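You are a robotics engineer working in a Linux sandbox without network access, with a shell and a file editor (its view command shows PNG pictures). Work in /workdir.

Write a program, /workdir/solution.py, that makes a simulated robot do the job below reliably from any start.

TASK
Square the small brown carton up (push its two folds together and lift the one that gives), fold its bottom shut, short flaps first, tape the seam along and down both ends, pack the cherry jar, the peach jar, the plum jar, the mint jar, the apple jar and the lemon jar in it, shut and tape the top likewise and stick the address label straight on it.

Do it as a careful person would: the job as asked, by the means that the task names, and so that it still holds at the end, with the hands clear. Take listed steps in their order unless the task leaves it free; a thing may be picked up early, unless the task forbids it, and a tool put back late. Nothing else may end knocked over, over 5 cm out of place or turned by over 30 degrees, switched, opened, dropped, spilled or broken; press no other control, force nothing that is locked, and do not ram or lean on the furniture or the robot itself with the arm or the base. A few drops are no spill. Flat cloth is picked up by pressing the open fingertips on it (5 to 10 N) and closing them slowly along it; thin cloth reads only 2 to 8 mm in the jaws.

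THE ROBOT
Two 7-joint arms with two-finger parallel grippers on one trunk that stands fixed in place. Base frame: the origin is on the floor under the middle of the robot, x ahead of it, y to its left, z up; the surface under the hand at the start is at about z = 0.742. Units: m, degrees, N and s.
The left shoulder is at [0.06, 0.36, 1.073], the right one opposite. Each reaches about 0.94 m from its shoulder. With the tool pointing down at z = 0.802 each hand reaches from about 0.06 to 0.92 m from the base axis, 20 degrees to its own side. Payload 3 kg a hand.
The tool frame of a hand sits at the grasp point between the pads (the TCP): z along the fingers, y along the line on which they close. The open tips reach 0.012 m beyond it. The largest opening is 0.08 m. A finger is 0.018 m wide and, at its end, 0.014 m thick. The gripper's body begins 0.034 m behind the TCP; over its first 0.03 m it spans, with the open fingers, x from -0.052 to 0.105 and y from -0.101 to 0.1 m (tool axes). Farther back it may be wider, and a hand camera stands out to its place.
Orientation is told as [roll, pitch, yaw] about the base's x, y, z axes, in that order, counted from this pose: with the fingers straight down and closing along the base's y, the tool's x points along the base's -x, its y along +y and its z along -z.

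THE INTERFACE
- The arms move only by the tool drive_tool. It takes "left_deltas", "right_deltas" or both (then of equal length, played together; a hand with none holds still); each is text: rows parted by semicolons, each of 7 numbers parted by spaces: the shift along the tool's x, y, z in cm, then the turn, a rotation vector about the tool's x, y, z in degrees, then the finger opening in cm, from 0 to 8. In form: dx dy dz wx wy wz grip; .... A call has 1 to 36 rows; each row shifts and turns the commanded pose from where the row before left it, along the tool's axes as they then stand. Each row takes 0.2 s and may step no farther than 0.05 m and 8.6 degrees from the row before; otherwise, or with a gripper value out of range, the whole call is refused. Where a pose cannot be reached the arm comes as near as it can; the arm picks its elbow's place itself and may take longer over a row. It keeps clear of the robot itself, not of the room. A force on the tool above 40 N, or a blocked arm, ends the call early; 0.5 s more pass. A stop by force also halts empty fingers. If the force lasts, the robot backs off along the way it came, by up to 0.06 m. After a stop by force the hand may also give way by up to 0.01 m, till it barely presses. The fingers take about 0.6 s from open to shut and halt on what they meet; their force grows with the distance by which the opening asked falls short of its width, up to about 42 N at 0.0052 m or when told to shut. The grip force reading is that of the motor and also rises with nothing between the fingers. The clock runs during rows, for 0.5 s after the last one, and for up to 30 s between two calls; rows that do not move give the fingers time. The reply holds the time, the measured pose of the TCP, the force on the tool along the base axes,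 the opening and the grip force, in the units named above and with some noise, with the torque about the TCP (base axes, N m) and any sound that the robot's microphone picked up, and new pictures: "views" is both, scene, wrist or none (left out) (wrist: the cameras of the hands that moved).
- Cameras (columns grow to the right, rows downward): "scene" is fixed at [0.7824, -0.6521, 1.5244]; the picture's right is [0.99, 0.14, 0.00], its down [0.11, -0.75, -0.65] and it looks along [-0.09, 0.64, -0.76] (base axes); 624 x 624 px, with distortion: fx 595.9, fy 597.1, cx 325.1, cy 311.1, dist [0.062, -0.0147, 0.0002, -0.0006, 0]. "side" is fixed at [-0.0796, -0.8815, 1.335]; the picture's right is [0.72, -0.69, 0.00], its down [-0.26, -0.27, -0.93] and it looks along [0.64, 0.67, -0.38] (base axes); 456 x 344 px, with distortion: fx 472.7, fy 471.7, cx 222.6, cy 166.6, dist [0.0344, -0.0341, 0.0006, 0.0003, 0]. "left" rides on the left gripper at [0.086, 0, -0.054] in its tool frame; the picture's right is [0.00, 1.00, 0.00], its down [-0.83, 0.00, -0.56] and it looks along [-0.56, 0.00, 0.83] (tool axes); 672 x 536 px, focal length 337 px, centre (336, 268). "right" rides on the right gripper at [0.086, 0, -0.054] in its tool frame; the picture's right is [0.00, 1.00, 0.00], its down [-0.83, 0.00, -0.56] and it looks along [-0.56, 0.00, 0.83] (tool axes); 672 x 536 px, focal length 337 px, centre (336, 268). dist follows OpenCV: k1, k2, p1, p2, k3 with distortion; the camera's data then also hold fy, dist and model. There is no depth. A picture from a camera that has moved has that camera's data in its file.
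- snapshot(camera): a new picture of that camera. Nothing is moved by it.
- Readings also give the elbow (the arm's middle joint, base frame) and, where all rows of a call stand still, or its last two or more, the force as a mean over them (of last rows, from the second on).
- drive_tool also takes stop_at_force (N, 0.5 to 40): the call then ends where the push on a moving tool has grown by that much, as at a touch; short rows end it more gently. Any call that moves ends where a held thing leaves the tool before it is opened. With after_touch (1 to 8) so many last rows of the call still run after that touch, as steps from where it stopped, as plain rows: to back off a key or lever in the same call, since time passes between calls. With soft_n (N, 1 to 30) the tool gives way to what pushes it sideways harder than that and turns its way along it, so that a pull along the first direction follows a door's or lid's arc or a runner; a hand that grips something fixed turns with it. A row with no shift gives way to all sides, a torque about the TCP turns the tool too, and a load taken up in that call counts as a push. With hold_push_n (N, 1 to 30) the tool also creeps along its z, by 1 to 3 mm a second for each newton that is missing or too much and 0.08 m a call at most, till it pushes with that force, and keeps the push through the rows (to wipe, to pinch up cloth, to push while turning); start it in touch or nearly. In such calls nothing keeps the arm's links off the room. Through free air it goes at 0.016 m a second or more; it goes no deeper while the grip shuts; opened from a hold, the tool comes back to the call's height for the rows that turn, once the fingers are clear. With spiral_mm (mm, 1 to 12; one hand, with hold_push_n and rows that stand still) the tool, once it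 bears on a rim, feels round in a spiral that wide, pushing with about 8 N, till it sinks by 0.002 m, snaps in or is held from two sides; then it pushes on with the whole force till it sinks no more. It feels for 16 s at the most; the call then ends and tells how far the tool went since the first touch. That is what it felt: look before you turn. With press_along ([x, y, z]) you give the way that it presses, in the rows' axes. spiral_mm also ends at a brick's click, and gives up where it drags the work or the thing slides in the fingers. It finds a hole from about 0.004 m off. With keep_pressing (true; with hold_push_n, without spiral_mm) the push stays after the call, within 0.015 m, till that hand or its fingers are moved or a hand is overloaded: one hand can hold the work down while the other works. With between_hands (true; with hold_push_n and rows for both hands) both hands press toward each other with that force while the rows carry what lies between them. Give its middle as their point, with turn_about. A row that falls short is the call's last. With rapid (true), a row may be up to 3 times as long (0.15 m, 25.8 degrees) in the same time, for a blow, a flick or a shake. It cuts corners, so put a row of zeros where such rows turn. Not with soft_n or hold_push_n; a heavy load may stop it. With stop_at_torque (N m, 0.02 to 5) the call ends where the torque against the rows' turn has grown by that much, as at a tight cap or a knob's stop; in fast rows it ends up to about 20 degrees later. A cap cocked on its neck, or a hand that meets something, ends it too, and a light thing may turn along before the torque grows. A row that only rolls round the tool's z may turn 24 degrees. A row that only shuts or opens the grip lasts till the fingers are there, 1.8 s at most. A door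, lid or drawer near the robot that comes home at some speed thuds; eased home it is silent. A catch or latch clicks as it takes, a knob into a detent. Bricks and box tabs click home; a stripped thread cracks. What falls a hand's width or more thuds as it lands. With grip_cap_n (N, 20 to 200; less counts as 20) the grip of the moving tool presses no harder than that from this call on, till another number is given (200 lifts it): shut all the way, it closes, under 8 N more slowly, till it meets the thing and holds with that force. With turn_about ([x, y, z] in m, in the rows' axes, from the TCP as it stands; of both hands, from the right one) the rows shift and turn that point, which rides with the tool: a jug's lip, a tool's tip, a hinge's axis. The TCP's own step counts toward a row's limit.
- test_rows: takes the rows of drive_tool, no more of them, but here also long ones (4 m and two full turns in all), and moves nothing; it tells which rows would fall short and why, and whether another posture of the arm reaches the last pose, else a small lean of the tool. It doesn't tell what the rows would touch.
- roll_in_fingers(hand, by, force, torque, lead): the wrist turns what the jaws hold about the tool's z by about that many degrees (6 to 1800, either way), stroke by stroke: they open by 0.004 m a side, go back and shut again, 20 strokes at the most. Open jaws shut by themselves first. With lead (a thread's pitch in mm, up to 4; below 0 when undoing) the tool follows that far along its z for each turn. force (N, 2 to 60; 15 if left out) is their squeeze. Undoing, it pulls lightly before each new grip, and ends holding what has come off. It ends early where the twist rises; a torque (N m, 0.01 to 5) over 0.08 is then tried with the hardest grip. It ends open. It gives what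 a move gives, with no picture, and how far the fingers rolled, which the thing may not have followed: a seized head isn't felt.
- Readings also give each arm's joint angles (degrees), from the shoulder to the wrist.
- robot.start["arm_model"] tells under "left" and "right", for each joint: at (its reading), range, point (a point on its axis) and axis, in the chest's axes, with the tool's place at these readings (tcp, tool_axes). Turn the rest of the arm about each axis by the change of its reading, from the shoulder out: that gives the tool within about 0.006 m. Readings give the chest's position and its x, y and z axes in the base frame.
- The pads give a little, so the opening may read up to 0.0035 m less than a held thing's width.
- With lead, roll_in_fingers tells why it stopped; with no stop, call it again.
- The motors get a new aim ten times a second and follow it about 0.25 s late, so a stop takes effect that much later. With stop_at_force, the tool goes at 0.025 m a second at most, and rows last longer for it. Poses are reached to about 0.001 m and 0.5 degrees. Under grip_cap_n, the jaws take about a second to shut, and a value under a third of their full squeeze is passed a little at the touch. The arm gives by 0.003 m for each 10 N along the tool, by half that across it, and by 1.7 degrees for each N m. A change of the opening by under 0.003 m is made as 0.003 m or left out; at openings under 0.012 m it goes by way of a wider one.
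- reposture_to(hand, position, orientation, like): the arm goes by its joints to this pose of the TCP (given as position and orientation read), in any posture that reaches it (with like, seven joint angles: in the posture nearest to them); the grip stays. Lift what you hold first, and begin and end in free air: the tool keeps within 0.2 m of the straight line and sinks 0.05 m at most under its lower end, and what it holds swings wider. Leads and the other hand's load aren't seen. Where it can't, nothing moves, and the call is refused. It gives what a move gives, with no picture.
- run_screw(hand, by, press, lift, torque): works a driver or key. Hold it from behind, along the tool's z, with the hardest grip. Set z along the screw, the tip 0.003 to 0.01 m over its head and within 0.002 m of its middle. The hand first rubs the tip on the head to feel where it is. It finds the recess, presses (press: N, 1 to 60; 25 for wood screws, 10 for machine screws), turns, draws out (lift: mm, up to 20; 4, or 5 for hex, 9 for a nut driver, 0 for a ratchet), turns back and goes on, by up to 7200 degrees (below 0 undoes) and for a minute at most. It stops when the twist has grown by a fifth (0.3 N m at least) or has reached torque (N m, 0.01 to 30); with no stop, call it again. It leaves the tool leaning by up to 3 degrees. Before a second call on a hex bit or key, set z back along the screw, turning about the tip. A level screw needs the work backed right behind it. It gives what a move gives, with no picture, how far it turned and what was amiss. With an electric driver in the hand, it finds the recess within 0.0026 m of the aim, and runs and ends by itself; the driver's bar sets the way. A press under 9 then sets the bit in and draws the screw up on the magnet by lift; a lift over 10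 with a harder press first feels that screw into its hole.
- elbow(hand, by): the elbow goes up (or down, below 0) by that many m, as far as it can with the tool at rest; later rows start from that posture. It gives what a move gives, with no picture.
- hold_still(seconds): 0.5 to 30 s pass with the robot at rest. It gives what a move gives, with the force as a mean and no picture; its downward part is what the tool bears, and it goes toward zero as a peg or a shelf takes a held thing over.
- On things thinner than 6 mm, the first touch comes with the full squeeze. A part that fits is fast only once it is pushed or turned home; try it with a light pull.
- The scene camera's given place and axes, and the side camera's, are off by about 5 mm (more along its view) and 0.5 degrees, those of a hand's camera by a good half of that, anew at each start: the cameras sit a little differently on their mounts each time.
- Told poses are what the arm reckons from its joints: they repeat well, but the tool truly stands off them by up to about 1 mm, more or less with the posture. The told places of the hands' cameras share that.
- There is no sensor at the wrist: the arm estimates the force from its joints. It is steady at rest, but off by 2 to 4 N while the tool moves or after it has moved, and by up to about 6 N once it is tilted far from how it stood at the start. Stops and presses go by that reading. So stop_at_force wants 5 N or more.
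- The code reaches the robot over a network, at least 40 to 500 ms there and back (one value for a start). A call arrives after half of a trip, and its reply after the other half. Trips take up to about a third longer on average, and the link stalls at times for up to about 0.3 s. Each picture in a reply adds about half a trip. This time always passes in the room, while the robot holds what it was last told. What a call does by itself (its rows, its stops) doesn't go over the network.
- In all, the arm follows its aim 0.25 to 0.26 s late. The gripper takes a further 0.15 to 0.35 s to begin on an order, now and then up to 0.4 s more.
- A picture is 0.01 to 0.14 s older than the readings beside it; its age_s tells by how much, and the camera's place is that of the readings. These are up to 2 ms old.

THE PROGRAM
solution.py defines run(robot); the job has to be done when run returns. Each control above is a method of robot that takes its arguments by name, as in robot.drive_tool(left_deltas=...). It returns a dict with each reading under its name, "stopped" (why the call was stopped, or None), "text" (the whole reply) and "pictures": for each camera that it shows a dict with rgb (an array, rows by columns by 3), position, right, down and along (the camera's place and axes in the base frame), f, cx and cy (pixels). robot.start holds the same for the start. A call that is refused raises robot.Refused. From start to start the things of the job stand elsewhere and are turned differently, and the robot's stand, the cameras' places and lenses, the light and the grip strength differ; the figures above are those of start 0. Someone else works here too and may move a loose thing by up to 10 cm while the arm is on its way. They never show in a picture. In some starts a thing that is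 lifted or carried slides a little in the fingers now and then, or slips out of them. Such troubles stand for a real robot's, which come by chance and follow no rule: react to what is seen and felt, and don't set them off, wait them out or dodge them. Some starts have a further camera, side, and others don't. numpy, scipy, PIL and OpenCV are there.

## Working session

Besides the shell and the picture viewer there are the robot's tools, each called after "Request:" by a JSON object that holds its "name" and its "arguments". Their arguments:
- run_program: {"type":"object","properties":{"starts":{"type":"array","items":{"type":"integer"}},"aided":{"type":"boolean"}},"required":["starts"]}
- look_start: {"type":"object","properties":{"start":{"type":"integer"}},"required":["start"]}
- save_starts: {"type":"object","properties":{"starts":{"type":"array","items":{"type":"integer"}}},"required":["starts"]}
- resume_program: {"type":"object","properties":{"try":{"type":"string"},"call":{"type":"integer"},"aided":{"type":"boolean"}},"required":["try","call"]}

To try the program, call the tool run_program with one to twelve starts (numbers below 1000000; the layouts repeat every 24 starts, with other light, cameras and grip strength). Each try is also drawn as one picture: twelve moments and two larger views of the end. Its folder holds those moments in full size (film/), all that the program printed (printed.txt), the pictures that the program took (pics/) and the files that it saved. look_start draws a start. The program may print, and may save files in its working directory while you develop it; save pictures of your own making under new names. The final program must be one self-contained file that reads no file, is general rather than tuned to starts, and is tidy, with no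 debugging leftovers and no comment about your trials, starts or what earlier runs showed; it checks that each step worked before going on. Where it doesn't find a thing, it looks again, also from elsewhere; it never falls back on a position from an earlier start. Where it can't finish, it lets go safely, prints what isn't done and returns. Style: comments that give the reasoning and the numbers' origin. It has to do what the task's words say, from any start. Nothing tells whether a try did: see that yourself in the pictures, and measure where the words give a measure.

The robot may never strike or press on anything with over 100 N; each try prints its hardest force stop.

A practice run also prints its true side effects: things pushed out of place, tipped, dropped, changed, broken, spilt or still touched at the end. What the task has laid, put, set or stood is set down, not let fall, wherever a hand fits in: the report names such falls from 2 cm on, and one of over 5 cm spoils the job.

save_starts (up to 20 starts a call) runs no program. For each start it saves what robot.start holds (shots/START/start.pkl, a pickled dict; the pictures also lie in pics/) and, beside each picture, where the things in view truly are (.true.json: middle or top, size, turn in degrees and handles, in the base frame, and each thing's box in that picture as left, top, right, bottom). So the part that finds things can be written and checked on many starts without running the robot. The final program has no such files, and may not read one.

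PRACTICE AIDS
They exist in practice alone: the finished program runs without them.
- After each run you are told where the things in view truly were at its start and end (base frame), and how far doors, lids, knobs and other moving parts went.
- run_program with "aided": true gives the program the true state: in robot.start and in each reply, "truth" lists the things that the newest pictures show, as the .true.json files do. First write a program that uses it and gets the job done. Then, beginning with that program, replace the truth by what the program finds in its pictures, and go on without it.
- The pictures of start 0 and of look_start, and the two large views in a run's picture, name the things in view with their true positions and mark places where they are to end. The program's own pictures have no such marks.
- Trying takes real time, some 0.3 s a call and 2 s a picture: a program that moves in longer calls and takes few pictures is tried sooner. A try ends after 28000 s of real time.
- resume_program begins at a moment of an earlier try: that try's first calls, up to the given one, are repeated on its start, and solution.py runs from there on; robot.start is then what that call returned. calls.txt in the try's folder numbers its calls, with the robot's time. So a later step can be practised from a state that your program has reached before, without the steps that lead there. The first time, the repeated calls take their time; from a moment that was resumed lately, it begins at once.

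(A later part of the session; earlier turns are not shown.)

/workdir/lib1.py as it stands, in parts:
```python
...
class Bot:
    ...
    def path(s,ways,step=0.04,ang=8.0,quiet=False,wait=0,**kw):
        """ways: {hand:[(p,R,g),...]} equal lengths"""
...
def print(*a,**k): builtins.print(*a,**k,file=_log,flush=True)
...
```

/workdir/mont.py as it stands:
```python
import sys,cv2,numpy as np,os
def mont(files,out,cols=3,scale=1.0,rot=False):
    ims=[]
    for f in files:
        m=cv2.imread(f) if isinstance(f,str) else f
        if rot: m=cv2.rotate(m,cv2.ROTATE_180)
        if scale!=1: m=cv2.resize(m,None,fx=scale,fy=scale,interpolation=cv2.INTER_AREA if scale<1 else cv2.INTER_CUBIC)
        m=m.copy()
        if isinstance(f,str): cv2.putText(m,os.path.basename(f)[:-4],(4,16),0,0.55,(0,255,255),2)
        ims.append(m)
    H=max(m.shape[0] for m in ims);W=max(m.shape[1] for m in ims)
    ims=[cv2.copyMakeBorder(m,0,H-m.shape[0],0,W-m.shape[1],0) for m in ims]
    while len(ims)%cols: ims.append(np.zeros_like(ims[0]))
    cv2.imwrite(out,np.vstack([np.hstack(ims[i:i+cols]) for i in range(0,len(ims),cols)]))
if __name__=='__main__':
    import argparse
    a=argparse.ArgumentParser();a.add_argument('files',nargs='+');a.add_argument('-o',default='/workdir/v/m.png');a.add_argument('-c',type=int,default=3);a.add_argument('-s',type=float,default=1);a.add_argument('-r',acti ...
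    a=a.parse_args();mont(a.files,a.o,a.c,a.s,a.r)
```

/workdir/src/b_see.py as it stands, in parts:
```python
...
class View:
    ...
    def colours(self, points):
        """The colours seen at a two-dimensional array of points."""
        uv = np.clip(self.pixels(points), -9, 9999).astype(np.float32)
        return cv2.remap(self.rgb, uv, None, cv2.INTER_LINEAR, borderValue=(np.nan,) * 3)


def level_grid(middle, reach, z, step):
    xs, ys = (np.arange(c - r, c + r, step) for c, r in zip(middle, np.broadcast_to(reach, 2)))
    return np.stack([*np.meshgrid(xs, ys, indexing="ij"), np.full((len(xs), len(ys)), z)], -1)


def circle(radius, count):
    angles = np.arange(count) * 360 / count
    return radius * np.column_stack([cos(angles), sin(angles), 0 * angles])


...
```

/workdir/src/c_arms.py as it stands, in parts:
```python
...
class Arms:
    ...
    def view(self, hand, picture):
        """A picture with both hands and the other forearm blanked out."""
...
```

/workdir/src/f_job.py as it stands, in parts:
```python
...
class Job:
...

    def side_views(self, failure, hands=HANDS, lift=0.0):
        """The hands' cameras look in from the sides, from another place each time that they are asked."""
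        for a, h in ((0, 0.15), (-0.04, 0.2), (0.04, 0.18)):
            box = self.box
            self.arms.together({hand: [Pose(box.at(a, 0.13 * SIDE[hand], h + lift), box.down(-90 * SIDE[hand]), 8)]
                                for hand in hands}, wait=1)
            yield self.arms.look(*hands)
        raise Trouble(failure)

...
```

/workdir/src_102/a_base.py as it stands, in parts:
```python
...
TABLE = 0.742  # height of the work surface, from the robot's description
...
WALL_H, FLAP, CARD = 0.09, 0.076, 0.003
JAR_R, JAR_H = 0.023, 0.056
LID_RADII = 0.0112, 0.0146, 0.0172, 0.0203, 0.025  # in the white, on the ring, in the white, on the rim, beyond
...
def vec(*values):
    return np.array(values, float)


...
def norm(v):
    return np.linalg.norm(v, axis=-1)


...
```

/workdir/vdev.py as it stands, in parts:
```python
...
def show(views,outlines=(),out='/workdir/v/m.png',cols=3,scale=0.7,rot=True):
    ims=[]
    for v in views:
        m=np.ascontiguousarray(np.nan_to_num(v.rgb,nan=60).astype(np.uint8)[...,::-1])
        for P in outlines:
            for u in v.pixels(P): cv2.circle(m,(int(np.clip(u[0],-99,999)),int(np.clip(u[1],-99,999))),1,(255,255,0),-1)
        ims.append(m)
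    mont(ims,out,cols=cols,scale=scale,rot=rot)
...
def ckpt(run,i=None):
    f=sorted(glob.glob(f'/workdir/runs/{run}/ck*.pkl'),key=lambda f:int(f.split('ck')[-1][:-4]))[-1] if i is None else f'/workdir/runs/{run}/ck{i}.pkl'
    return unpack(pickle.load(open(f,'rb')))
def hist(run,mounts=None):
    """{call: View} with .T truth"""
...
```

```bash
cd /workdir && cat v/lidstat.py; echo ------; cat v/lidchk.py; echo -----; cat devtail.py; echo ----; cat mk; ./L runs/105_start175 | tail -40
```

```text
from vdev import *
import inspect,os
def feats(view, middle, reach, z):
    step = 0.0015
    grid = level_grid(middle, reach, z, step)
    blue = view.colours(grid)[..., 2]
    def shifted(offset):
        shift = np.float32([[1, 0, -offset[1] / step], [0, 1, -offset[0] / step]])
        return cv2.warpAffine(blue, shift, blue.shape[::-1], borderValue=np.nan)
    score = 0
    for way in circle(1.0, 16):
        inner, ring, outer, rim, beyond = (shifted(way * r) for r in LID_RADII)
        score = score + np.tanh(((inner + outer) / 2 - ring) / 8) + 0.6 * np.tanh((outer - rim) / 25)
        score = score + 0.6 * np.tanh((inner - beyond) / 25)
    score = np.nan_to_num(score / 16); out=[]
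    while score.max() > 0.8 and len(out) < 30:
        i, j = np.unravel_index(score.argmax(), score.shape); s=score.max()
        score[max(i - 20, 0):i + 21, max(j - 20, 0):j + 21] = 0
        near = level_grid(grid[i, j, :2], 0.0024, z, 0.0002).reshape(-1, 3)
        rgb = np.array([view.colours(near[:, None] + circle(r, 24)) for r in LID_RADII])
        inner, ring, outer, rim, beyond = rgb[..., 2]
        depth = (inner + outer) / 2 - ring
        k = np.nan_to_num((np.sqrt(np.maximum(depth, 0)) + 0.3 * np.sqrt(np.maximum(outer - rim, 0))).mean(1)).argmax()
        out.append(dict(s=s,p=near[k].copy(),rgb=rgb[:,k].copy(),cam=view.place,bright=np.nanpercentile(view.rgb[::4,::4],95,(0,1))))
    return out
runs=[os.path.basename(os.path.dirname(f)) for f in sorted(glob.glob('runs/*/hist.pkl')) if f[5:8] in('102','103')]
part=int(sys.argv[1]); D=[]
for r in runs[part::2]:
    H=None
    try: H=hist(r)
    except Exception as e: print(r,repr(e)[:50]); continue
    print(r,len(H),flush=True)
    log=open(f'runs/{r}/log.txt').read().split('\n')
    want=set(); last=0
    for l in log:
        if l[:1].isdigit(): last=int(l.split()[0])
        if l.startswith('  JARS'): want|={last+1,last+2}
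    for n,v in H.items():
        if n not in want and n>11: continue
        jars={k:np.array(t['centre']) for k,t in v.T.items() if k.endswith('jar')}
        for f in feats(v,(0.74,0.05),(0.25,0.6),TABLE+JAR_H):
            k=min(jars,key=lambda k:norm(jars[k][:2]-f['p'][:2])); f.update(run=r,n=n,name=k[:-4],d=norm(jars[k][:2]-f['p'][:2])); D.append(f)
pickle.dump(D,open(f'v/lids{part}.pkl','wb')); print(len(runs),len(D))
------
from vdev import *
import os
part=int(sys.argv[1]); runs=[os.path.basename(os.path.dirname(f)) for f in sorted(glob.glob('runs/10[23]*/hist.pkl'))][part::2]
nt=0
for r in runs:
    H=None; H=hist(r)
    log=open(f'runs/{r}/log.txt').read().split('\n'); want=set(); last=0; inpack=None
    for l in log:
        if l[:1].isdigit(): last=int(l.split()[0])
        if l.startswith('  JARS'): want|={last+1,last+2}
        if l.startswith('== STEP 9'): inpack=last
    views=[H[n] for n in H if n<=11]; T=views[-1].T
    cnt={}
    for n,v in H.items():
        if n not in want and n>11: continue
        jars={k:np.array(t['centre']) for k,t in v.T.items() if k.endswith('jar')}
        for px,t in find_lids(v,(0.74,0.05),(0.25,0.6),TABLE+JAR_H):
            p=v.cast(px,TABLE+JAR_H); k=min(jars,key=lambda k:norm(jars[k][:2]-p[:2]))
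            if norm(jars[k][:2]-p[:2])>0.012: print('  false',r,n,k,p)
            else:
                nt+=1
                if n<=11: cnt[k[:3]]=cnt.get(k[:3],0)+1
    out=''
    if inpack:
        ns=[n for n in H if inpack<n<=inpack+3]; box=ckpt(r,9)['job']['box']
        out=[len(find_lids(H[n],box.origin[:2],0.13,TABLE+1.5*CARD+JAR_H)) for n in ns],len(gather_lids([H[n] for n in ns],box.origin[:2],0.13,TABLE+1.5*CARD+JAR_H))
    print(r,sorted(cnt.values()),out,flush=True)
print('true',nt)
-----


# ================================================================ DEV
import sys, pickle, os, traceback, glob
np.set_printoptions(precision=4, suppress=True, linewidth=250)
_log = open("log.txt", "w")
def log(*a): print(*a, file=_log, flush=True)
def _pack(o):
    if isinstance(o, Frame): return ("F", *o.pose, o.origin[2])
    if isinstance(o, Pose): return ("P", o.place, o.axes, o.grip)
    if isinstance(o, dict): return {k: _pack(v) for k, v in o.items() if k not in ("robot", "pictures", "truth", "arms", "room", "hold")}
    return o
def _unpack(o):
    if isinstance(o, tuple) and o and isinstance(o[0], str): return {"F": Frame, "P": Pose}[o[0]](*o[1:])
    if isinstance(o, dict): return {k: _unpack(v) for k, v in o.items()}
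    return o
def _where():
    f = sys._getframe(2); out = []
    while f and len(out) < 2:
        if isinstance(f.f_locals.get("self"), Job) and f.f_code.co_name[0] != "<": out.append("%s:%d" % (f.f_code.co_name, f.f_lineno))
        f = f.f_back
    return " ".join(out[:1])
class Proxy:
    def __init__(s, r): s.r, s.start, s.Refused, s.n, s.T, s.job, s.hist = r, r.start, r.Refused, 0, {}, None, []; s.truth(r.start)
    def truth(s, rep):
        for t in rep.get("truth", []): s.T[t["name"].replace("small brown ", "")] = dict(t, n=s.n)
    def __getattr__(s, name):
        def call(**k):
            s.n += 1; w = _where(); rep = getattr(s.r, name)(**k); s.truth(rep)
            if name == "snapshot":
                if k["camera"] in HANDS: s.hist.append((s.n, k["camera"], {a: b for a, b in s.job.arms.reply.items() if a not in ("pictures", "truth")}, dict(s.T)))
                return rep
            hands = [k["hand"]] if "hand" in k else [h for h in HANDS if h + "_deltas" in k]
            line = "%d %s %s" % (s.n, w, "RP" if name == "reposture_to" else "")
            for h in hands:
                p = np.array(rep[h + "_position"]); lag = (p - (np.array(k["position"]) if "position" in k else s.job.arms.aim[h].place)) * 1000
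                line += " |%s %.3f,%.3f,%.3f lag %.1f,%.1f,%.1f F %.0f,%.0f,%.0f g%.1f/%.0f q%s" % (h[0], *p, *lag, *rep[h + "_wrist_force"], rep[h + "_opening"] * 1000, rep[h + "_grip_force"], ",".join("%.0f" % q for q in rep[h + "_joint angles"]))
            if "left" in hands and s.job.hold is not None and "position" not in k:
                from_ = s.job.arms.reply; s.job.arms.reply = rep; A = s.job.arms; line += " K%.0f ROL %.1f,%.1f,%.1f T%.2f" % (s.job.hold.askew, *(A.lag("left", s.job.hold.roller) @ s.job.box.axes * 1000), np.dot(rep["left_torque"], s.job.box.left)); A.reply = from_
            log(line, *[l for l in rep["text"].split("\n") if "heard" in l or "short by" in l], "STOP " + rep["stopped"] if rep["stopped"] else "")
            if TRACE and TRACE in w: log("       ", s.state())
            return rep
        return call
    def state(s, snap=True):
        if not s.T: return ""
        if snap: s.snapshot(camera="scene")
        T = s.T; out = "TRUTH"
        if "carton left wall" in T and "carton right wall" in T:
            l, r = (np.array(T["carton %s wall" % k]["centre"]) for k in ("left", "right")); c = (l + r) / 2
            out += " box %.4f %.4f %.4f psi %.1f age %d" % (*c, (np.degrees(np.arctan2(*(l - r)[1::-1])) + 90) % 180 - 90, s.n - min(T["carton %s wall" % k]["n"] for k in ("left", "right")))
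        if "carton" in T: out += " ctn %s y%s t%s" % (T["carton"]["centre"], T["carton"]["yaw"], T["carton"]["tilt"])
        if TRACE and "red tape gun" in T: g = T["red tape gun"]; return out.split("age")[0] + "GUN %s %s y%s t%s age %d" % (g["centre"], g["handles"][0], g["yaw"], g["tilt"], s.n - g["n"])
        out += " " + " ".join("".join(w[:2] for w in k.split()[1:3]) + " %.0f" % t["now"] for k, t in T.items() if "now" in t and t["n"] > s.n - 4)
        return out
    def things(s):
        return " ".join("%s %s%s" % (k[:5], ",".join("%.3f" % v for v in t.get("handles", [t["centre"]])[0]), " y%s t%s" % (t["yaw"], t["tilt"]) if "jar" not in k or t["tilt"] > 2 else "") for k, t in s.T.items() if "carton" not in k and "feeder" not in k and "yaw" in t)
_locate = locate
def locate(views, shape, *a, **k):
    F, extra, share = _locate(views, shape, *a, **k)
    log("  LOC %s %s %.4f %.4f %.1f" % (_where(), shape.__name__, *F.pose), np.round(extra, 3 if "gun" in shape.__name__ else 1), "share %.2f" % share)
    if "top" in shape.__name__ or "lying" in shape.__name__: log("     ", PROXY.state(PROXY.n > 8))
    return F, extra, share
_hub, _tc = hub_rim, tape_contrast
def hub_rim(v): r = _hub(v); log("  HUB", r); return r
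def tape_contrast(*a): r = _tc(*a); log("  TAPE", np.round(r * 100)); return r
_notice = Room.notice_jars
def _notice2(self, *a, **k):
    seen = _notice(self, *a, **k)
    log("  JARS", *["%s %s" % (n[:3], ",".join("%.1f" % v for v in (self.jars[n][:2] - PROXY.T[n + " jar"]["centre"][:2]) * 1000) if n + " jar" in PROXY.T else self.jars[n][:2]) for n in seen])
    return seen
Room.notice_jars = _notice2
def run(robot):
    global PROXY
    P = PROXY = Proxy(robot); first = 0
    if RESUME:
        cks = [(pickle.load(open("/workdir/runs/%s/ck%d.pkl" % r, "rb")), r) for r in RESUME]
        ck, (src, first) = min(cks, key=lambda c: sum(norm(np.subtract(c[0]["arms"]["reply"][h + "_position"], robot.start[h + "_position"])) for h in HANDS) + 1e-4 * abs(c[0]["arms"]["reply"]["clock"] - robot.start.get("clock", 0)))
        log("resumed from", src, first); P.n = ck["n"]; P.T = ck["T"]; P.start = ck["arms"]["reply"]
    job = P.job = Job(P)
    if RESUME:
        for o, k in ((job, "job"), (job.arms, "arms"), (job.room, "room")): o.__dict__.update(_unpack(ck[k]))
    try:
        if EXP: exec(EXP, dict(globals(), job=job, arms=job.arms, P=P, src=src if RESUME else None))
        for i, (name, step) in enumerate(job.steps()):
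            if i < first: continue
            pickle.dump(dict(job=_pack(job.__dict__), arms=_pack(job.arms.__dict__), room=_pack(job.room.__dict__), n=P.n, T=P.T), open("ck%d.pkl" % i, "wb"))
            if i > max(LAST, first): break
            log("== STEP %d %s (call %d, t %.0f)" % (i, name, P.n, job.arms.reply["clock"]))
            step()
            log("   ", P.state()); log("   ", P.things())
            if i == 0: log("    room", job.room.front, job.room.right, job.room.wall, "work", job.work.pose, "mounts", *job.arms.mounts.values(), "jars", *["%s %s" % (n[:3], p[:2]) for n, p in job.room.jars.items()])
        log("== END OK t %.0f" % job.arms.reply["clock"])
    except (Trouble, robot.Refused) as e:
        log("== TROUBLE", str(e)[:110], [f.name + ":%d" % f.lineno for f in traceback.extract_tb(e.__traceback__)][1:]); log("   ", P.state()); log("   ", P.things())
        if LET_GO: job.let_go()
    except Exception:
        log("== CRASH", traceback.format_exc())
    pickle.dump(P.hist, open("hist.pkl", "wb"))
----
#!/usr/bin/env python3
"""mk final | mk LAST [folder:step ...]   env: TRACE, LETGO, EXP=file"""
import sys,glob,pickle,os
src=''.join(open(f).read() for f in sorted(glob.glob('/workdir/src/*.py')))
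if sys.argv[1]!='final':
    res=[(a.split(':')[0],int(a.split(':')[1])) for a in sys.argv[2:]]; E=os.environ
    src+=open('/workdir/devtail.py').read()+f'\nLAST={int(sys.argv[1])}\nRESUME={res}\nLET_GO={bool(E.get("LETGO"))}\nTRACE={E.get("TRACE","")!r}\nEXP={open(E["EXP"]).read() if "EXP" in E else ""!r}\n'
    for r in res: print(r,'resume call',pickle.load(open('/workdir/runs/%s/ck%d.pkl'%r,'rb'))['n'])
compile(src,'solution.py','exec'); open('/workdir/solution.py','w').write(src)ls: cannot access '/workdir/runs/runs/105_start175': No such file or directory
cut: /log.txt: No such file or directory
```

```bash
cd /workdir && ./L 105_start175 | tail -50 | cut -c1-230
```

```text
31 withdraw:1002 RP |l 0.520,0.401,1.070 lag -0.1,0.7,0.0 F -1,-0,-2 g64.0/0 q-5,-14,-0,135,0,60,-5 
32 take_jar:1260  |r 0.520,-0.360,1.070 lag 0.2,-0.2,-0.1 F 0,-1,0 g64.0/0 q-3,-15,3,135,1,60,-1 
33 swing_to:1254  |r 0.667,-0.094,0.933 lag -0.2,0.3,0.7 F 0,-2,-1 g64.0/0 q14,29,11,100,-6,52,4 
34 take_jar:1267  |r 0.667,-0.094,0.858 lag 0.1,0.4,0.2 F 0,-1,1 g64.0/0 q15,35,10,101,-8,44,5 
  JARS app 2.0,-0.4
36 lift_jar:1287  |r 0.668,-0.093,0.790 lag -0.4,0.4,-0.4 F 0,-2,0 g64.0/0 q16,43,8,99,-10,38,6 
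37 lift_jar:1288  |r 0.668,-0.093,0.790 lag -0.4,0.4,-0.3 F 0,-1,0 g46.0/27 q16,43,8,99,-10,38,6 
38 lift_jar:1290  |r 0.668,-0.093,0.810 lag 0.1,0.1,-0.1 F 0,-1,-2 g46.0/28 q16,41,9,100,-9,40,6 
39 set_down:1319  |r 0.668,-0.093,0.880 lag 0.1,0.1,-0.4 F 1,-0,-2 g46.0/28 q15,34,10,101,-8,46,5 
40 swing_to:1254  |r 0.591,-0.237,0.880 lag -0.3,0.5,-0.1 F 1,-0,-1 g46.0/28 q6,16,7,129,-4,35,2 
41 set_down:1322  |r 0.591,-0.238,0.799 lag -0.1,0.4,-0.8 F 0,-0,-1 g46.0/28 q7,27,5,128,-6,26,4 
42 set_down:1323  |r 0.591,-0.237,0.790 lag -0.0,0.5,-0.3 F 0,-1,-1 g46.0/28 q7,28,5,127,-6,25,4 
43 set_down:1324  |r 0.591,-0.237,0.790 lag -0.0,0.5,-0.3 F 0,-1,0 g64.0/0 q7,28,5,127,-6,25,4 
44 set_down:1325  |r 0.591,-0.237,0.790 lag -0.0,0.5,-0.4 F 0,-0,-0 g64.0/0 q7,28,5,127,-6,25,4 
45 set_aside:1308  |r 0.590,-0.238,0.931 lag -0.7,0.0,-0.8 F 1,-1,-0 g64.0/0 q6,10,8,128,-2,42,1 
46 take_jar:1260  |r 0.590,-0.238,0.931 lag -0.6,0.1,-0.7 F 0,-1,-0 g64.0/0 q6,10,8,128,-2,42,2 
47 swing_to:1254  |r 0.668,-0.246,0.932 lag 0.0,0.7,-0.3 F -0,-0,-1 g64.0/0 q-13,19,23,122,-25,27,-145 
48 take_jar:1267  |r 0.668,-0.246,0.858 lag 0.0,0.8,-0.3 F 0,-1,-1 g64.0/0 q-8,27,17,122,-34,20,-138 
  JARS
50 take_jar:1260  |r 0.668,-0.248,0.931 lag -0.1,-0.4,-0.7 F 1,-1,-1 g64.0/0 q-14,19,24,122,-26,27,-145 
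51 swing_to:1254  |r 0.668,-0.247,0.932 lag -0.2,0.0,-0.2 F 0,-1,-1 g64.0/0 q-14,19,24,122,-26,27,-145 
52 take_jar:1267  |r 0.668,-0.247,0.938 lag -0.3,0.6,0.1 F 1,0,-1 g64.0/0 q-14,18,25,122,-25,28,-146 
  JARS app 0.7,-0.6
54 take_jar:1260  |r 0.668,-0.247,0.938 lag -0.3,0.5,0.1 F 1,1,-1 g64.0/0 q-14,18,25,122,-25,28,-146 
55 swing_to:1254  |r 0.668,-0.247,0.932 lag 0.1,-0.3,-0.2 F -0,-0,0 g64.0/0 q-14,19,24,122,-26,27,-145 
56 take_jar:1267  |r 0.668,-0.247,1.018 lag -0.4,0.2,-0.3 F -0,0,1 g64.0/0 q-17,10,29,120,-16,37,-153 
  JARS app 1.5,-0.7
58 take_jar:1260  |r 0.668,-0.247,1.018 lag -0.3,0.1,-0.5 F 0,0,0 g64.0/0 q-17,10,29,120,-16,37,-153 
59 swing_to:1254  |r 0.668,-0.247,0.932 lag -0.1,0.6,-0.1 F -1,-1,0 g64.0/0 q-14,19,24,122,-26,27,-145 
60 take_jar:1267  |r 0.668,-0.247,1.048 lag -0.4,0.1,-0.2 F 1,-1,0 g64.0/0 q-18,8,30,118,-13,40,-155 
  JARS app 1.3,-0.7
62 take_jar:1260  |r 0.668,-0.247,1.048 lag -0.3,0.1,-0.5 F 1,-1,0 g64.0/0 q-18,8,30,118,-13,40,-155 
63 swing_to:1254  |r 0.669,-0.247,0.932 lag 0.3,0.5,-0.3 F -0,-1,0 g64.0/0 q-14,19,24,122,-26,27,-145 
64 take_jar:1267  |r 0.668,-0.247,1.048 lag -0.4,-0.1,-0.1 F 0,1,-2 g64.0/0 q-18,8,30,118,-13,40,-155 
  JARS app 1.3,-1.0
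66 take_jar:1260  |r 0.668,-0.247,1.048 lag -0.3,-0.1,-0.2 F 0,0,-2 g64.0/0 q-18,8,30,118,-13,40,-155 
67 swing_to:1254  |r 0.669,-0.247,0.932 lag 0.5,0.5,-0.2 F -0,-1,1 g64.0/0 q-14,19,24,122,-26,27,-145 
68 take_jar:1267  |r 0.668,-0.247,1.048 lag -0.5,-0.2,0.4 F 0,-2,0 g64.0/0 q-18,8,30,118,-13,40,-155 
  JARS app 1.3,-1.0
70 take_jar:1260  |r 0.668,-0.247,1.048 lag -0.3,-0.2,0.2 F 0,-2,0 g64.0/0 q-18,8,30,118,-13,40,-155 
71 swing_to:1254  |r 0.669,-0.247,0.933 lag 0.5,0.5,0.6 F -0,0,0 g64.0/0 q-14,19,25,122,-26,27,-145 
72 take_jar:1267  |r 0.668,-0.247,1.048 lag 0.1,0.4,-0.2 F 0,-0,-0 g64.0/0 q-18,8,30,118,-13,40,-155 
  JARS app 1.1,-1.0
74 take_jar:1260  |r 0.668,-0.247,1.048 lag 0.0,0.2,-0.2 F 0,-0,-1 g64.0/0 q-18,8,30,118,-13,40,-155 
75 swing_to:1254  |r 0.668,-0.247,0.932 lag -0.1,0.3,0.3 F 1,-0,0 g64.0/0 q-14,19,25,122,-26,27,-145 
76 take_jar:1267  |r 0.669,-0.247,1.048 lag 0.4,0.3,0.3 F 0,-1,0 g64.0/0 q-18,8,30,118,-13,40,-155 
  JARS app 1.5,-0.8
== TROUBLE the lemon jar cannot be picked up ['square_up:1335', 'clear_the_table:1163', 'carry:1173', 'set_aside:1306', 'take_jar:1281']
    TRUTH box 0.7320 0.1145 0.7480 psi 80.7 age 46 ctn [0.744, 0.189, 0.744] y-99.0 t0 lebo 0 frbo 0 babo 0 ribo -0 riwa 2 rito -0 bawa 178 bato 0
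    cherr 0.590,0.222,0.770 peach 0.729,0.355,0.770 plum  0.819,0.377,0.770 mint  0.900,-0.191,0.770 apple 0.589,-0.238,0.770 lemon 0.687,-0.248,0.770 addre 0.767,-0.250,0.817 y-87.0 t0 red t 0.734,0.477,0.771 y2.0 t0
```

```bash
cd /workdir && cat > v/x.py <<'E'
from vdev import *
H=hist('105_start175')
print(list(H))
show([H[n] for n in (49,53,57,61)],[vec(0.687,-0.248,TABLE+JAR_H)+circle(0.026,24)],cols=2,scale=0.9,rot=False)
E
OMP_NUM_THREADS=1 timeout 200 python3 - < v/x.py
```

```text
[4, 5, 7, 8, 10, 11, 19, 35, 49, 53, 57, 61, 65, 69, 73, 77]
```

View /workdir/v/m.png

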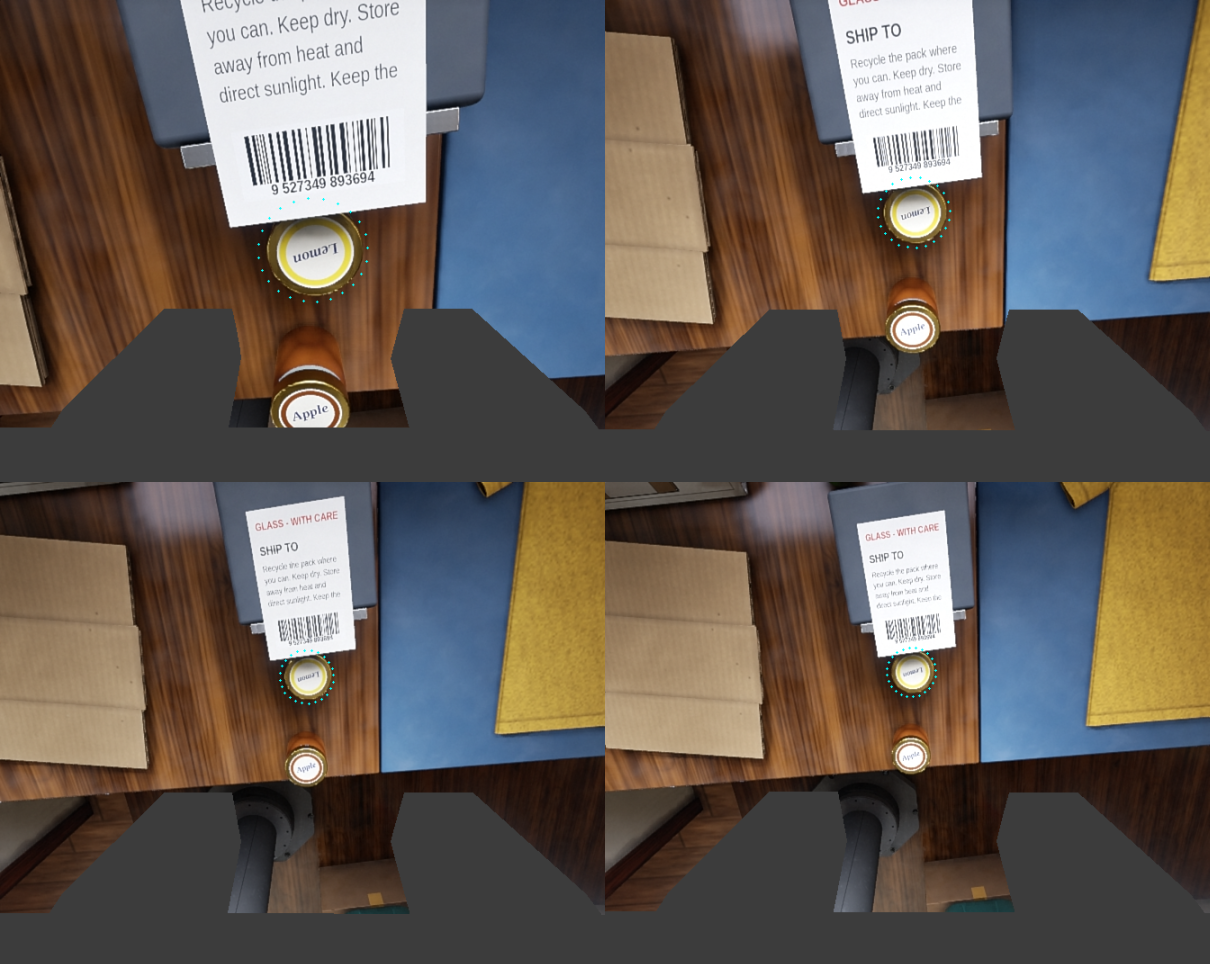

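```bash
cd /workdir && cat > v/lf.py <<'E'
from vdev import *
def feats(view, middle, reach, z):
    step = 0.0015
    grid = level_grid(middle, reach, z, step)
    blue = view.colours(grid)[..., 2]
    def shifted(offset):
        shift = np.float32([[1, 0, -offset[1] / step], [0, 1, -offset[0] / step]])
        return cv2.warpAffine(blue, shift, blue.shape[::-1], borderValue=np.nan)
    score = 0
    for way in circle(1.0, 16):
        inner, ring, outer, rim, beyond = (shifted(way * r) for r in LID_RADII)
        score = score + np.tanh(((inner + outer) / 2 - ring) / 8) + 0.6 * np.tanh((outer - rim) / 25)
        score = score + 0.6 * np.tanh((inner - beyond) / 25)
    score = np.nan_to_num(score / 16); out=[]; brightest=np.nanpercentile(view.rgb[::4, ::4], 95, (0, 1)).min()
    while score.max() > 0.7 and len(out) < 30:
        i, j = np.unravel_index(score.argmax(), score.shape); s=score.max()
        score[max(i - 20, 0):i + 21, max(j - 20, 0):j + 21] = 0
        near = level_grid(grid[i, j, :2], 0.0024, z, 0.0002).reshape(-1, 3)
        rgb = np.array([view.colours(near[:, None] + circle(r, 24)) for r in LID_RADII])
        inner, ring, outer, rim, beyond = rgb[..., 2]
        depth = (inner + outer) / 2 - ring
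        k = np.nan_to_num((np.sqrt(np.maximum(depth, 0)) + 0.3 * np.sqrt(np.maximum(outer - rim, 0))).mean(1)).argmax()
        white = np.percentile(rgb[0, k], 70, 0)
        out.append(dict(s=s,p=near[k].copy(),white=white,br=white.min()/brightest,neutral=white.min()/white.max(),band=np.percentile(outer[k], 15) / white[2],
           ringed=(np.minimum(inner, outer) - ring > -2)[k].mean(),d20=np.percentile(depth[k], 20),dm=depth[k].mean(),spot=(inner - beyond > 0.21 * white[2])[k].mean(),rgb=rgb[:,k].copy()))
    return out
def pr(v,mid,reach,z):
    jars={k:np.array(t['centre']) for k,t in v.T.items() if k.endswith('jar')}
    for f in feats(v,mid,reach,z):
        k=min(jars,key=lambda k:norm(jars[k][:2]-f['p'][:2])); d=norm(jars[k][:2]-f['p'][:2])
        print('   %s d%.0f'%(k[:3],d*1000),' '.join('%s %.2f'%(a,f[a]) for a in 's br neutral band ringed d20 dm spot'.split()),f['white'].round())
E
cat > v/x.py <<'E'
exec(open('v/lf.py').read())
H=hist('105_start175')
for n in (49,53,57,61): print(n); pr(H[n],(0.687,-0.248),0.14,TABLE+JAR_H)
H=hist('105_start181'); box=ckpt('105_start181',8)['job']['box']
ns=[n for n in H if n>=364]
for n in ns: print(n); pr(H[n],box.origin[:2],0.13,TABLE+1.5*CARD+JAR_H)
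show([H[n] for n in ns[:6]],[],cols=3,scale=0.7,rot=False)
E
OMP_NUM_THREADS=1 timeout 200 python3 - < v/x.py
```

```text
49
   lem d1 s 1.66 br 0.96 neutral 0.99 band 0.23 ringed 1.00 d20 63.72 dm 101.51 spot 0.75 [234. 234. 231.]
   lem d57 s 0.87 br 1.01 neutral 0.98 band 0.20 ringed 0.62 d20 -0.53 dm 36.94 spot 0.46 [243. 244. 248.]
   lem d45 s 0.79 br 1.00 neutral 0.98 band 0.12 ringed 0.67 d20 -0.27 dm 42.31 spot 0.54 [240. 241. 246.]
   lem d69 s 0.71 br 0.98 neutral 0.98 band 0.99 ringed 0.75 d20 -0.97 dm 18.17 spot 0.29 [236. 238. 241.]
53
   app d1 s 1.86 br 1.02 neutral 1.00 band 0.86 ringed 1.00 d20 130.72 dm 138.81 spot 1.00 [255. 255. 255.]
   lem d1 s 1.78 br 0.99 neutral 0.99 band 0.31 ringed 1.00 d20 66.04 dm 89.07 spot 0.79 [251. 251. 249.]
   lem d49 s 1.04 br 1.02 neutral 1.00 band 0.18 ringed 0.38 d20 -15.85 dm 33.96 spot 0.62 [255. 255. 255.]
   lem d40 s 0.85 br 1.01 neutral 1.00 band 0.11 ringed 0.50 d20 -0.19 dm 33.76 spot 0.58 [255. 255. 255.]
   lem d71 s 0.81 br 1.00 neutral 0.99 band 0.51 ringed 0.67 d20 -3.00 dm 20.63 spot 0.54 [252. 253. 255.]
57
   app d2 s 2.20 br 1.09 neutral 1.00 band 0.76 ringed 1.00 d20 105.63 dm 113.81 spot 1.00 [251. 250. 250.]
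   lem d2 s 1.83 br 1.02 neutral 0.99 band 0.36 ringed 1.00 d20 55.73 dm 68.22 spot 0.79 [236. 236. 235.]
   lem d54 s 0.99 br 1.07 neutral 0.99 band 0.16 ringed 0.54 d20 1.01 dm 27.75 spot 0.42 [244. 245. 247.]
   app d93 s 0.93 br 0.49 neutral 0.59 band 0.06 ringed 0.58 d20 -0.76 dm 21.91 spot 0.62 [112. 153. 191.]
   lem d39 s 0.82 br 1.07 neutral 0.99 band 0.13 ringed 0.42 d20 -0.46 dm 36.12 spot 0.62 [244. 244. 246.]
   lem d70 s 0.77 br 1.05 neutral 0.98 band 0.51 ringed 0.58 d20 -3.23 dm 16.73 spot 0.33 [239. 241. 245.]
   app d82 s 0.71 br 0.32 neutral 0.48 band 0.69 ringed 0.62 d20 -2.48 dm 2.76 spot 0.42 [152. 107.  73.]
61
   app d2 s 2.20 br 1.30 neutral 1.00 band 0.76 ringed 1.00 d20 100.86 dm 111.13 spot 1.00 [255. 255. 255.]
   lem d1 s 1.83 br 1.26 neutral 0.99 band 0.30 ringed 0.96 d20 52.11 dm 63.73 spot 0.79 [249. 249. 247.]
   lem d50 s 0.92 br 1.30 neutral 1.00 band 0.18 ringed 0.46 d20 -0.77 dm 33.41 spot 0.67 [255. 255. 255.]
   lem d40 s 0.90 br 1.30 neutral 1.00 band 0.14 ringed 0.33 d20 -3.84 dm 34.56 spot 0.62 [255. 255. 255.]
   app d94 s 0.88 br 0.61 neutral 0.59 band 0.05 ringed 0.62 d20 -0.44 dm 23.83 spot 0.62 [119. 162. 203.]
   app d77 s 0.82 br 0.41 neutral 0.49 band 0.24 ringed 0.67 d20 -1.09 dm 9.93 spot 0.58 [164. 117.  80.]
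   lem d70 s 0.78 br 1.29 neutral 0.99 band 0.52 ringed 0.75 d20 -0.39 dm 18.68 spot 0.42 [252. 253. 255.]
   min d109 s 0.74 br 1.26 neutral 0.98 band 0.94 ringed 0.75 d20 -2.31 dm 9.30 spot 0.29 [247. 248. 252.]
364
   app d2 s 2.18 br 1.17 neutral 0.99 band 0.70 ringed 0.83 d20 40.76 dm 50.58 spot 1.00 [255. 255. 254.]
   che d2 s 2.14 br 1.17 neutral 0.99 band 0.72 ringed 1.00 d20 61.51 dm 74.40 spot 1.00 [255. 255. 254.]
   pea d2 s 2.05 br 1.11 neutral 0.95 band 0.69 ringed 1.00 d20 55.00 dm 64.47 spot 0.92 [254. 254. 241.]
   lem d2 s 1.79 br 1.17 neutral 1.00 band 0.83 ringed 0.29 d20 6.28 dm 12.86 spot 1.00 [255. 255. 254.]
   min d1 s 1.46 br 0.92 neutral 0.90 band 0.68 ringed 1.00 d20 42.31 dm 48.70 spot 1.00 [221. 220. 200.]
   plu d14 s 1.06 br 0.75 neutral 0.79 band 0.04 ringed 0.62 d20 -25.15 dm 17.37 spot 0.62 [206. 203. 163.]
365
   pea d1 s 2.20 br 1.10 neutral 0.92 band 0.67 ringed 1.00 d20 67.79 dm 81.91 spot 1.00 [244. 239. 225.]
   che d1 s 2.20 br 1.17 neutral 0.95 band 0.77 ringed 1.00 d20 111.60 dm 122.55 spot 1.00 [253. 250. 240.]
   lem d4 s 2.18 br 1.23 neutral 0.99 band 0.76 ringed 1.00 d20 31.89 dm 39.72 spot 1.00 [255. 255. 251.]
   min d4 s 2.14 br 0.81 neutral 0.85 band 0.55 ringed 1.00 d20 54.57 dm 59.72 spot 1.00 [196. 187. 166.]
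   plu d5 s 1.71 br 0.70 neutral 0.81 band 0.51 ringed 0.96 d20 39.68 dm 52.93 spot 1.00 [177. 167. 143.]
   app d4 s 1.61 br 1.23 neutral 0.99 band 0.64 ringed 0.71 d20 17.47 dm 82.08 spot 0.67 [255. 255. 252.]
   app d74 s 0.80 br 1.03 neutral 0.84 band 0.03 ringed 0.29 d20 -0.19 dm 10.05 spot 0.33 [251. 239. 211.]
368
   app d1 s 2.11 br 1.27 neutral 0.98 band 0.67 ringed 0.88 d20 33.58 dm 44.78 spot 1.00 [238. 238. 233.]
   che d2 s 1.96 br 1.24 neutral 0.97 band 0.69 ringed 1.00 d20 50.65 dm 57.07 spot 1.00 [236. 232. 228.]
   pea d2 s 1.82 br 1.17 neutral 0.95 band 0.72 ringed 1.00 d20 38.83 dm 45.80 spot 1.00 [226. 225. 215.]
   lem d1 s 1.67 br 1.26 neutral 0.98 band 0.82 ringed 0.00 d20 6.03 dm 10.22 spot 1.00 [235. 238. 232.]
   min d1 s 1.26 br 0.98 neutral 0.91 band 0.65 ringed 1.00 d20 31.32 dm 36.11 spot 1.00 [199. 198. 180.]
   plu d2 s 1.00 br 0.89 neutral 0.89 band 0.69 ringed 0.75 d20 -0.41 dm 37.66 spot 0.58 [184. 175. 164.]
369
   che d1 s 2.19 br 1.18 neutral 0.94 band 0.75 ringed 1.00 d20 83.05 dm 92.44 spot 1.00 [208. 206. 196.]
   pea d1 s 2.19 br 1.11 neutral 0.92 band 0.68 ringed 1.00 d20 52.94 dm 59.39 spot 1.00 [200. 195. 184.]
   min d3 s 2.10 br 0.81 neutral 0.84 band 0.60 ringed 1.00 d20 44.06 dm 48.92 spot 1.00 [161. 155. 135.]
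   lem d3 s 2.07 br 1.24 neutral 0.95 band 0.77 ringed 1.00 d20 27.94 dm 32.54 spot 1.00 [216. 214. 206.]
   plu d4 s 1.72 br 0.72 neutral 0.80 band 0.38 ringed 0.92 d20 23.40 dm 42.45 spot 1.00 [148. 140. 119.]
   app d3 s 1.71 br 1.25 neutral 0.96 band 0.63 ringed 0.96 d20 47.26 dm 68.24 spot 0.71 [217. 215. 208.]
   app d64 s 1.15 br 1.05 neutral 0.85 band 0.01 ringed 0.29 d20 -1.41 dm 11.12 spot 0.71 [205. 196. 175.]
372
   app d2 s 2.19 br 1.20 neutral 0.99 band 0.68 ringed 0.92 d20 43.16 dm 51.83 spot 1.00 [255. 255. 253.]
   pea d1 s 2.18 br 1.11 neutral 0.95 band 0.68 ringed 1.00 d20 49.13 dm 59.31 spot 1.00 [248. 247. 235.]
   che d2 s 2.07 br 1.19 neutral 0.98 band 0.69 ringed 0.96 d20 60.46 dm 68.49 spot 1.00 [255. 254. 251.]
   lem d2 s 1.89 br 1.20 neutral 1.00 band 0.81 ringed 0.25 d20 8.63 dm 13.52 spot 1.00 [255. 255. 254.]
   min d1 s 1.76 br 0.91 neutral 0.90 band 0.64 ringed 1.00 d20 40.55 dm 45.62 spot 1.00 [212. 211. 191.]
   plu d2 s 0.98 br 0.80 neutral 0.85 band 0.72 ringed 0.71 d20 -1.64 dm 44.65 spot 0.58 [198. 189. 169.]
   plu d49 s 0.82 br 0.84 neutral 0.80 band 0.11 ringed 0.54 d20 0.61 dm 17.99 spot 0.54 [222. 210. 178.]
373
   pea d1 s 2.20 br 1.09 neutral 0.91 band 0.68 ringed 1.00 d20 53.68 dm 63.34 spot 1.00 [203. 198. 185.]
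   che d1 s 2.20 br 1.18 neutral 0.95 band 0.74 ringed 1.00 d20 87.95 dm 97.87 spot 0.96 [212. 210. 201.]
   lem d4 s 2.13 br 1.23 neutral 0.95 band 0.76 ringed 0.96 d20 26.88 dm 34.86 spot 1.00 [220. 219. 210.]
   min d3 s 2.11 br 0.81 neutral 0.85 band 0.57 ringed 1.00 d20 44.84 dm 50.45 spot 1.00 [163. 156. 138.]
   plu d4 s 2.08 br 0.68 neutral 0.79 band 0.41 ringed 0.88 d20 29.23 dm 41.78 spot 0.96 [146. 137. 115.]
   app d4 s 1.90 br 1.25 neutral 0.96 band 0.67 ringed 0.88 d20 27.07 dm 71.07 spot 0.75 [222. 219. 212.]
```

View /workdir/v/m.png

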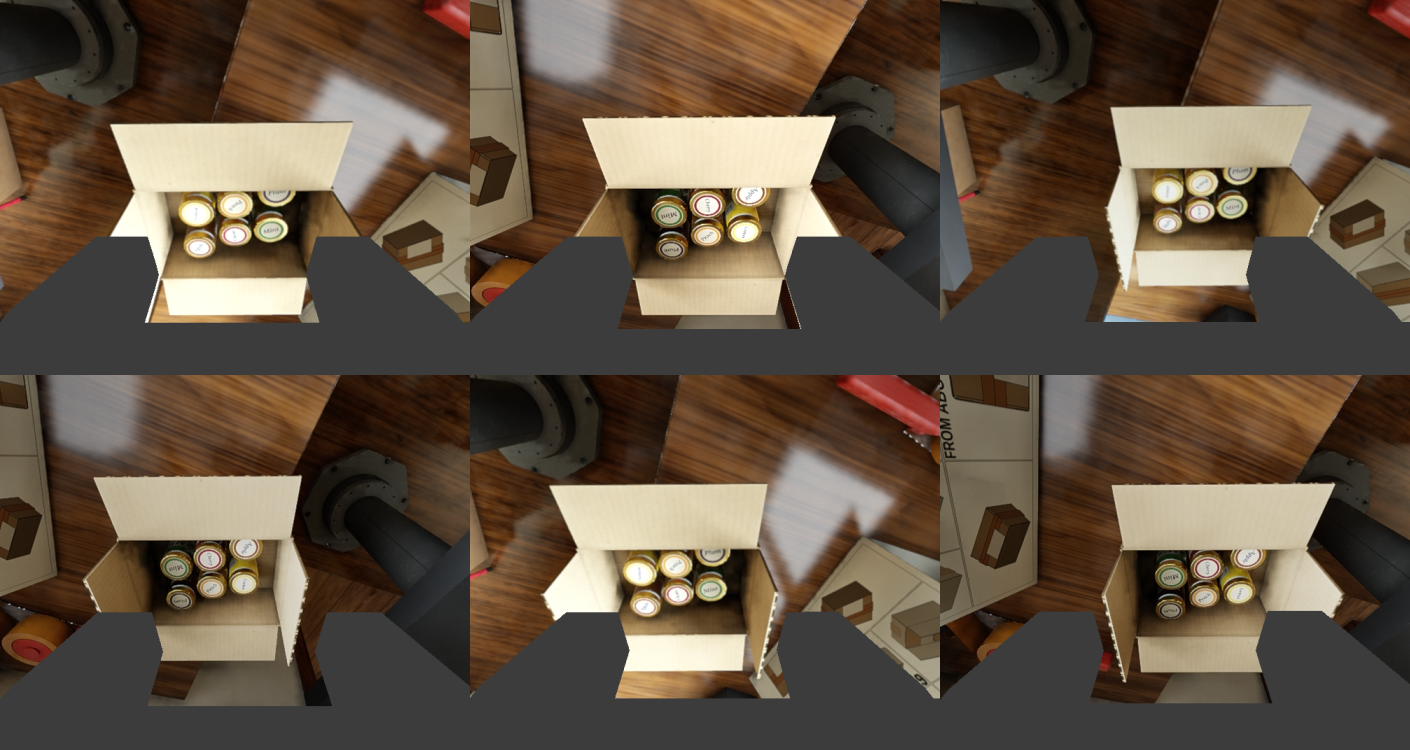

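```bash
cd /workdir && cat > v/lidstat.py <<'E'
exec(open('v/lf.py').read())
import os
runs=[os.path.basename(os.path.dirname(f)) for f in sorted(glob.glob('runs/*/hist.pkl')) if f[5:8] in('102','103','105')]
part=int(sys.argv[1]); D=[]
for r in runs[part::2]:
    H=None
    try: H=hist(r)
    except Exception as e: print(r,repr(e)[:50]); continue
    log=open(f'runs/{r}/log.txt').read().split('\n')
    want=set(); last=0; step=0; inbox=set()
    for l in log:
        if l[:1].isdigit():
            last=int(l.split()[0])
            if step==8 and 'side_views' in l: inbox|={last+1,last+2}
        if l.startswith('== STEP'): step=int(l.split()[2])
        if l.startswith('  JARS'): want|={last+1,last+2}
    for n,v in H.items():
        if n not in want and n>11 and n not in inbox: continue
        jars={k:np.array(t['centre']) for k,t in v.T.items() if k.endswith('jar')}
        if n in inbox: a=(ckpt(r,8)['job']['box'].origin[:2],0.13,TABLE+1.5*CARD+JAR_H)
        else: a=((0.74,0.05),(0.25,0.6),TABLE+JAR_H)
        for f in feats(v,*a):
            k=min(jars,key=lambda k:norm(jars[k][:2]-f['p'][:2])); f.update(run=r,n=n,name=k[:-4],d=norm(jars[k][:2]-f['p'][:2]),kind='box' if n in inbox else 'sur' if n<=11 else 'near',cam=v.place); D.append(f)
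pickle.dump(D,open(f'v/lids{part}.pkl','wb')); print(len(runs),len(D))
E
(OMP_NUM_THREADS=1 timeout 560 python3 - 0 < v/lidstat.py &  OMP_NUM_THREADS=1 timeout 560 python3 - 1 < v/lidstat.py; wait)
```

```text
36 3918
36 4236
```

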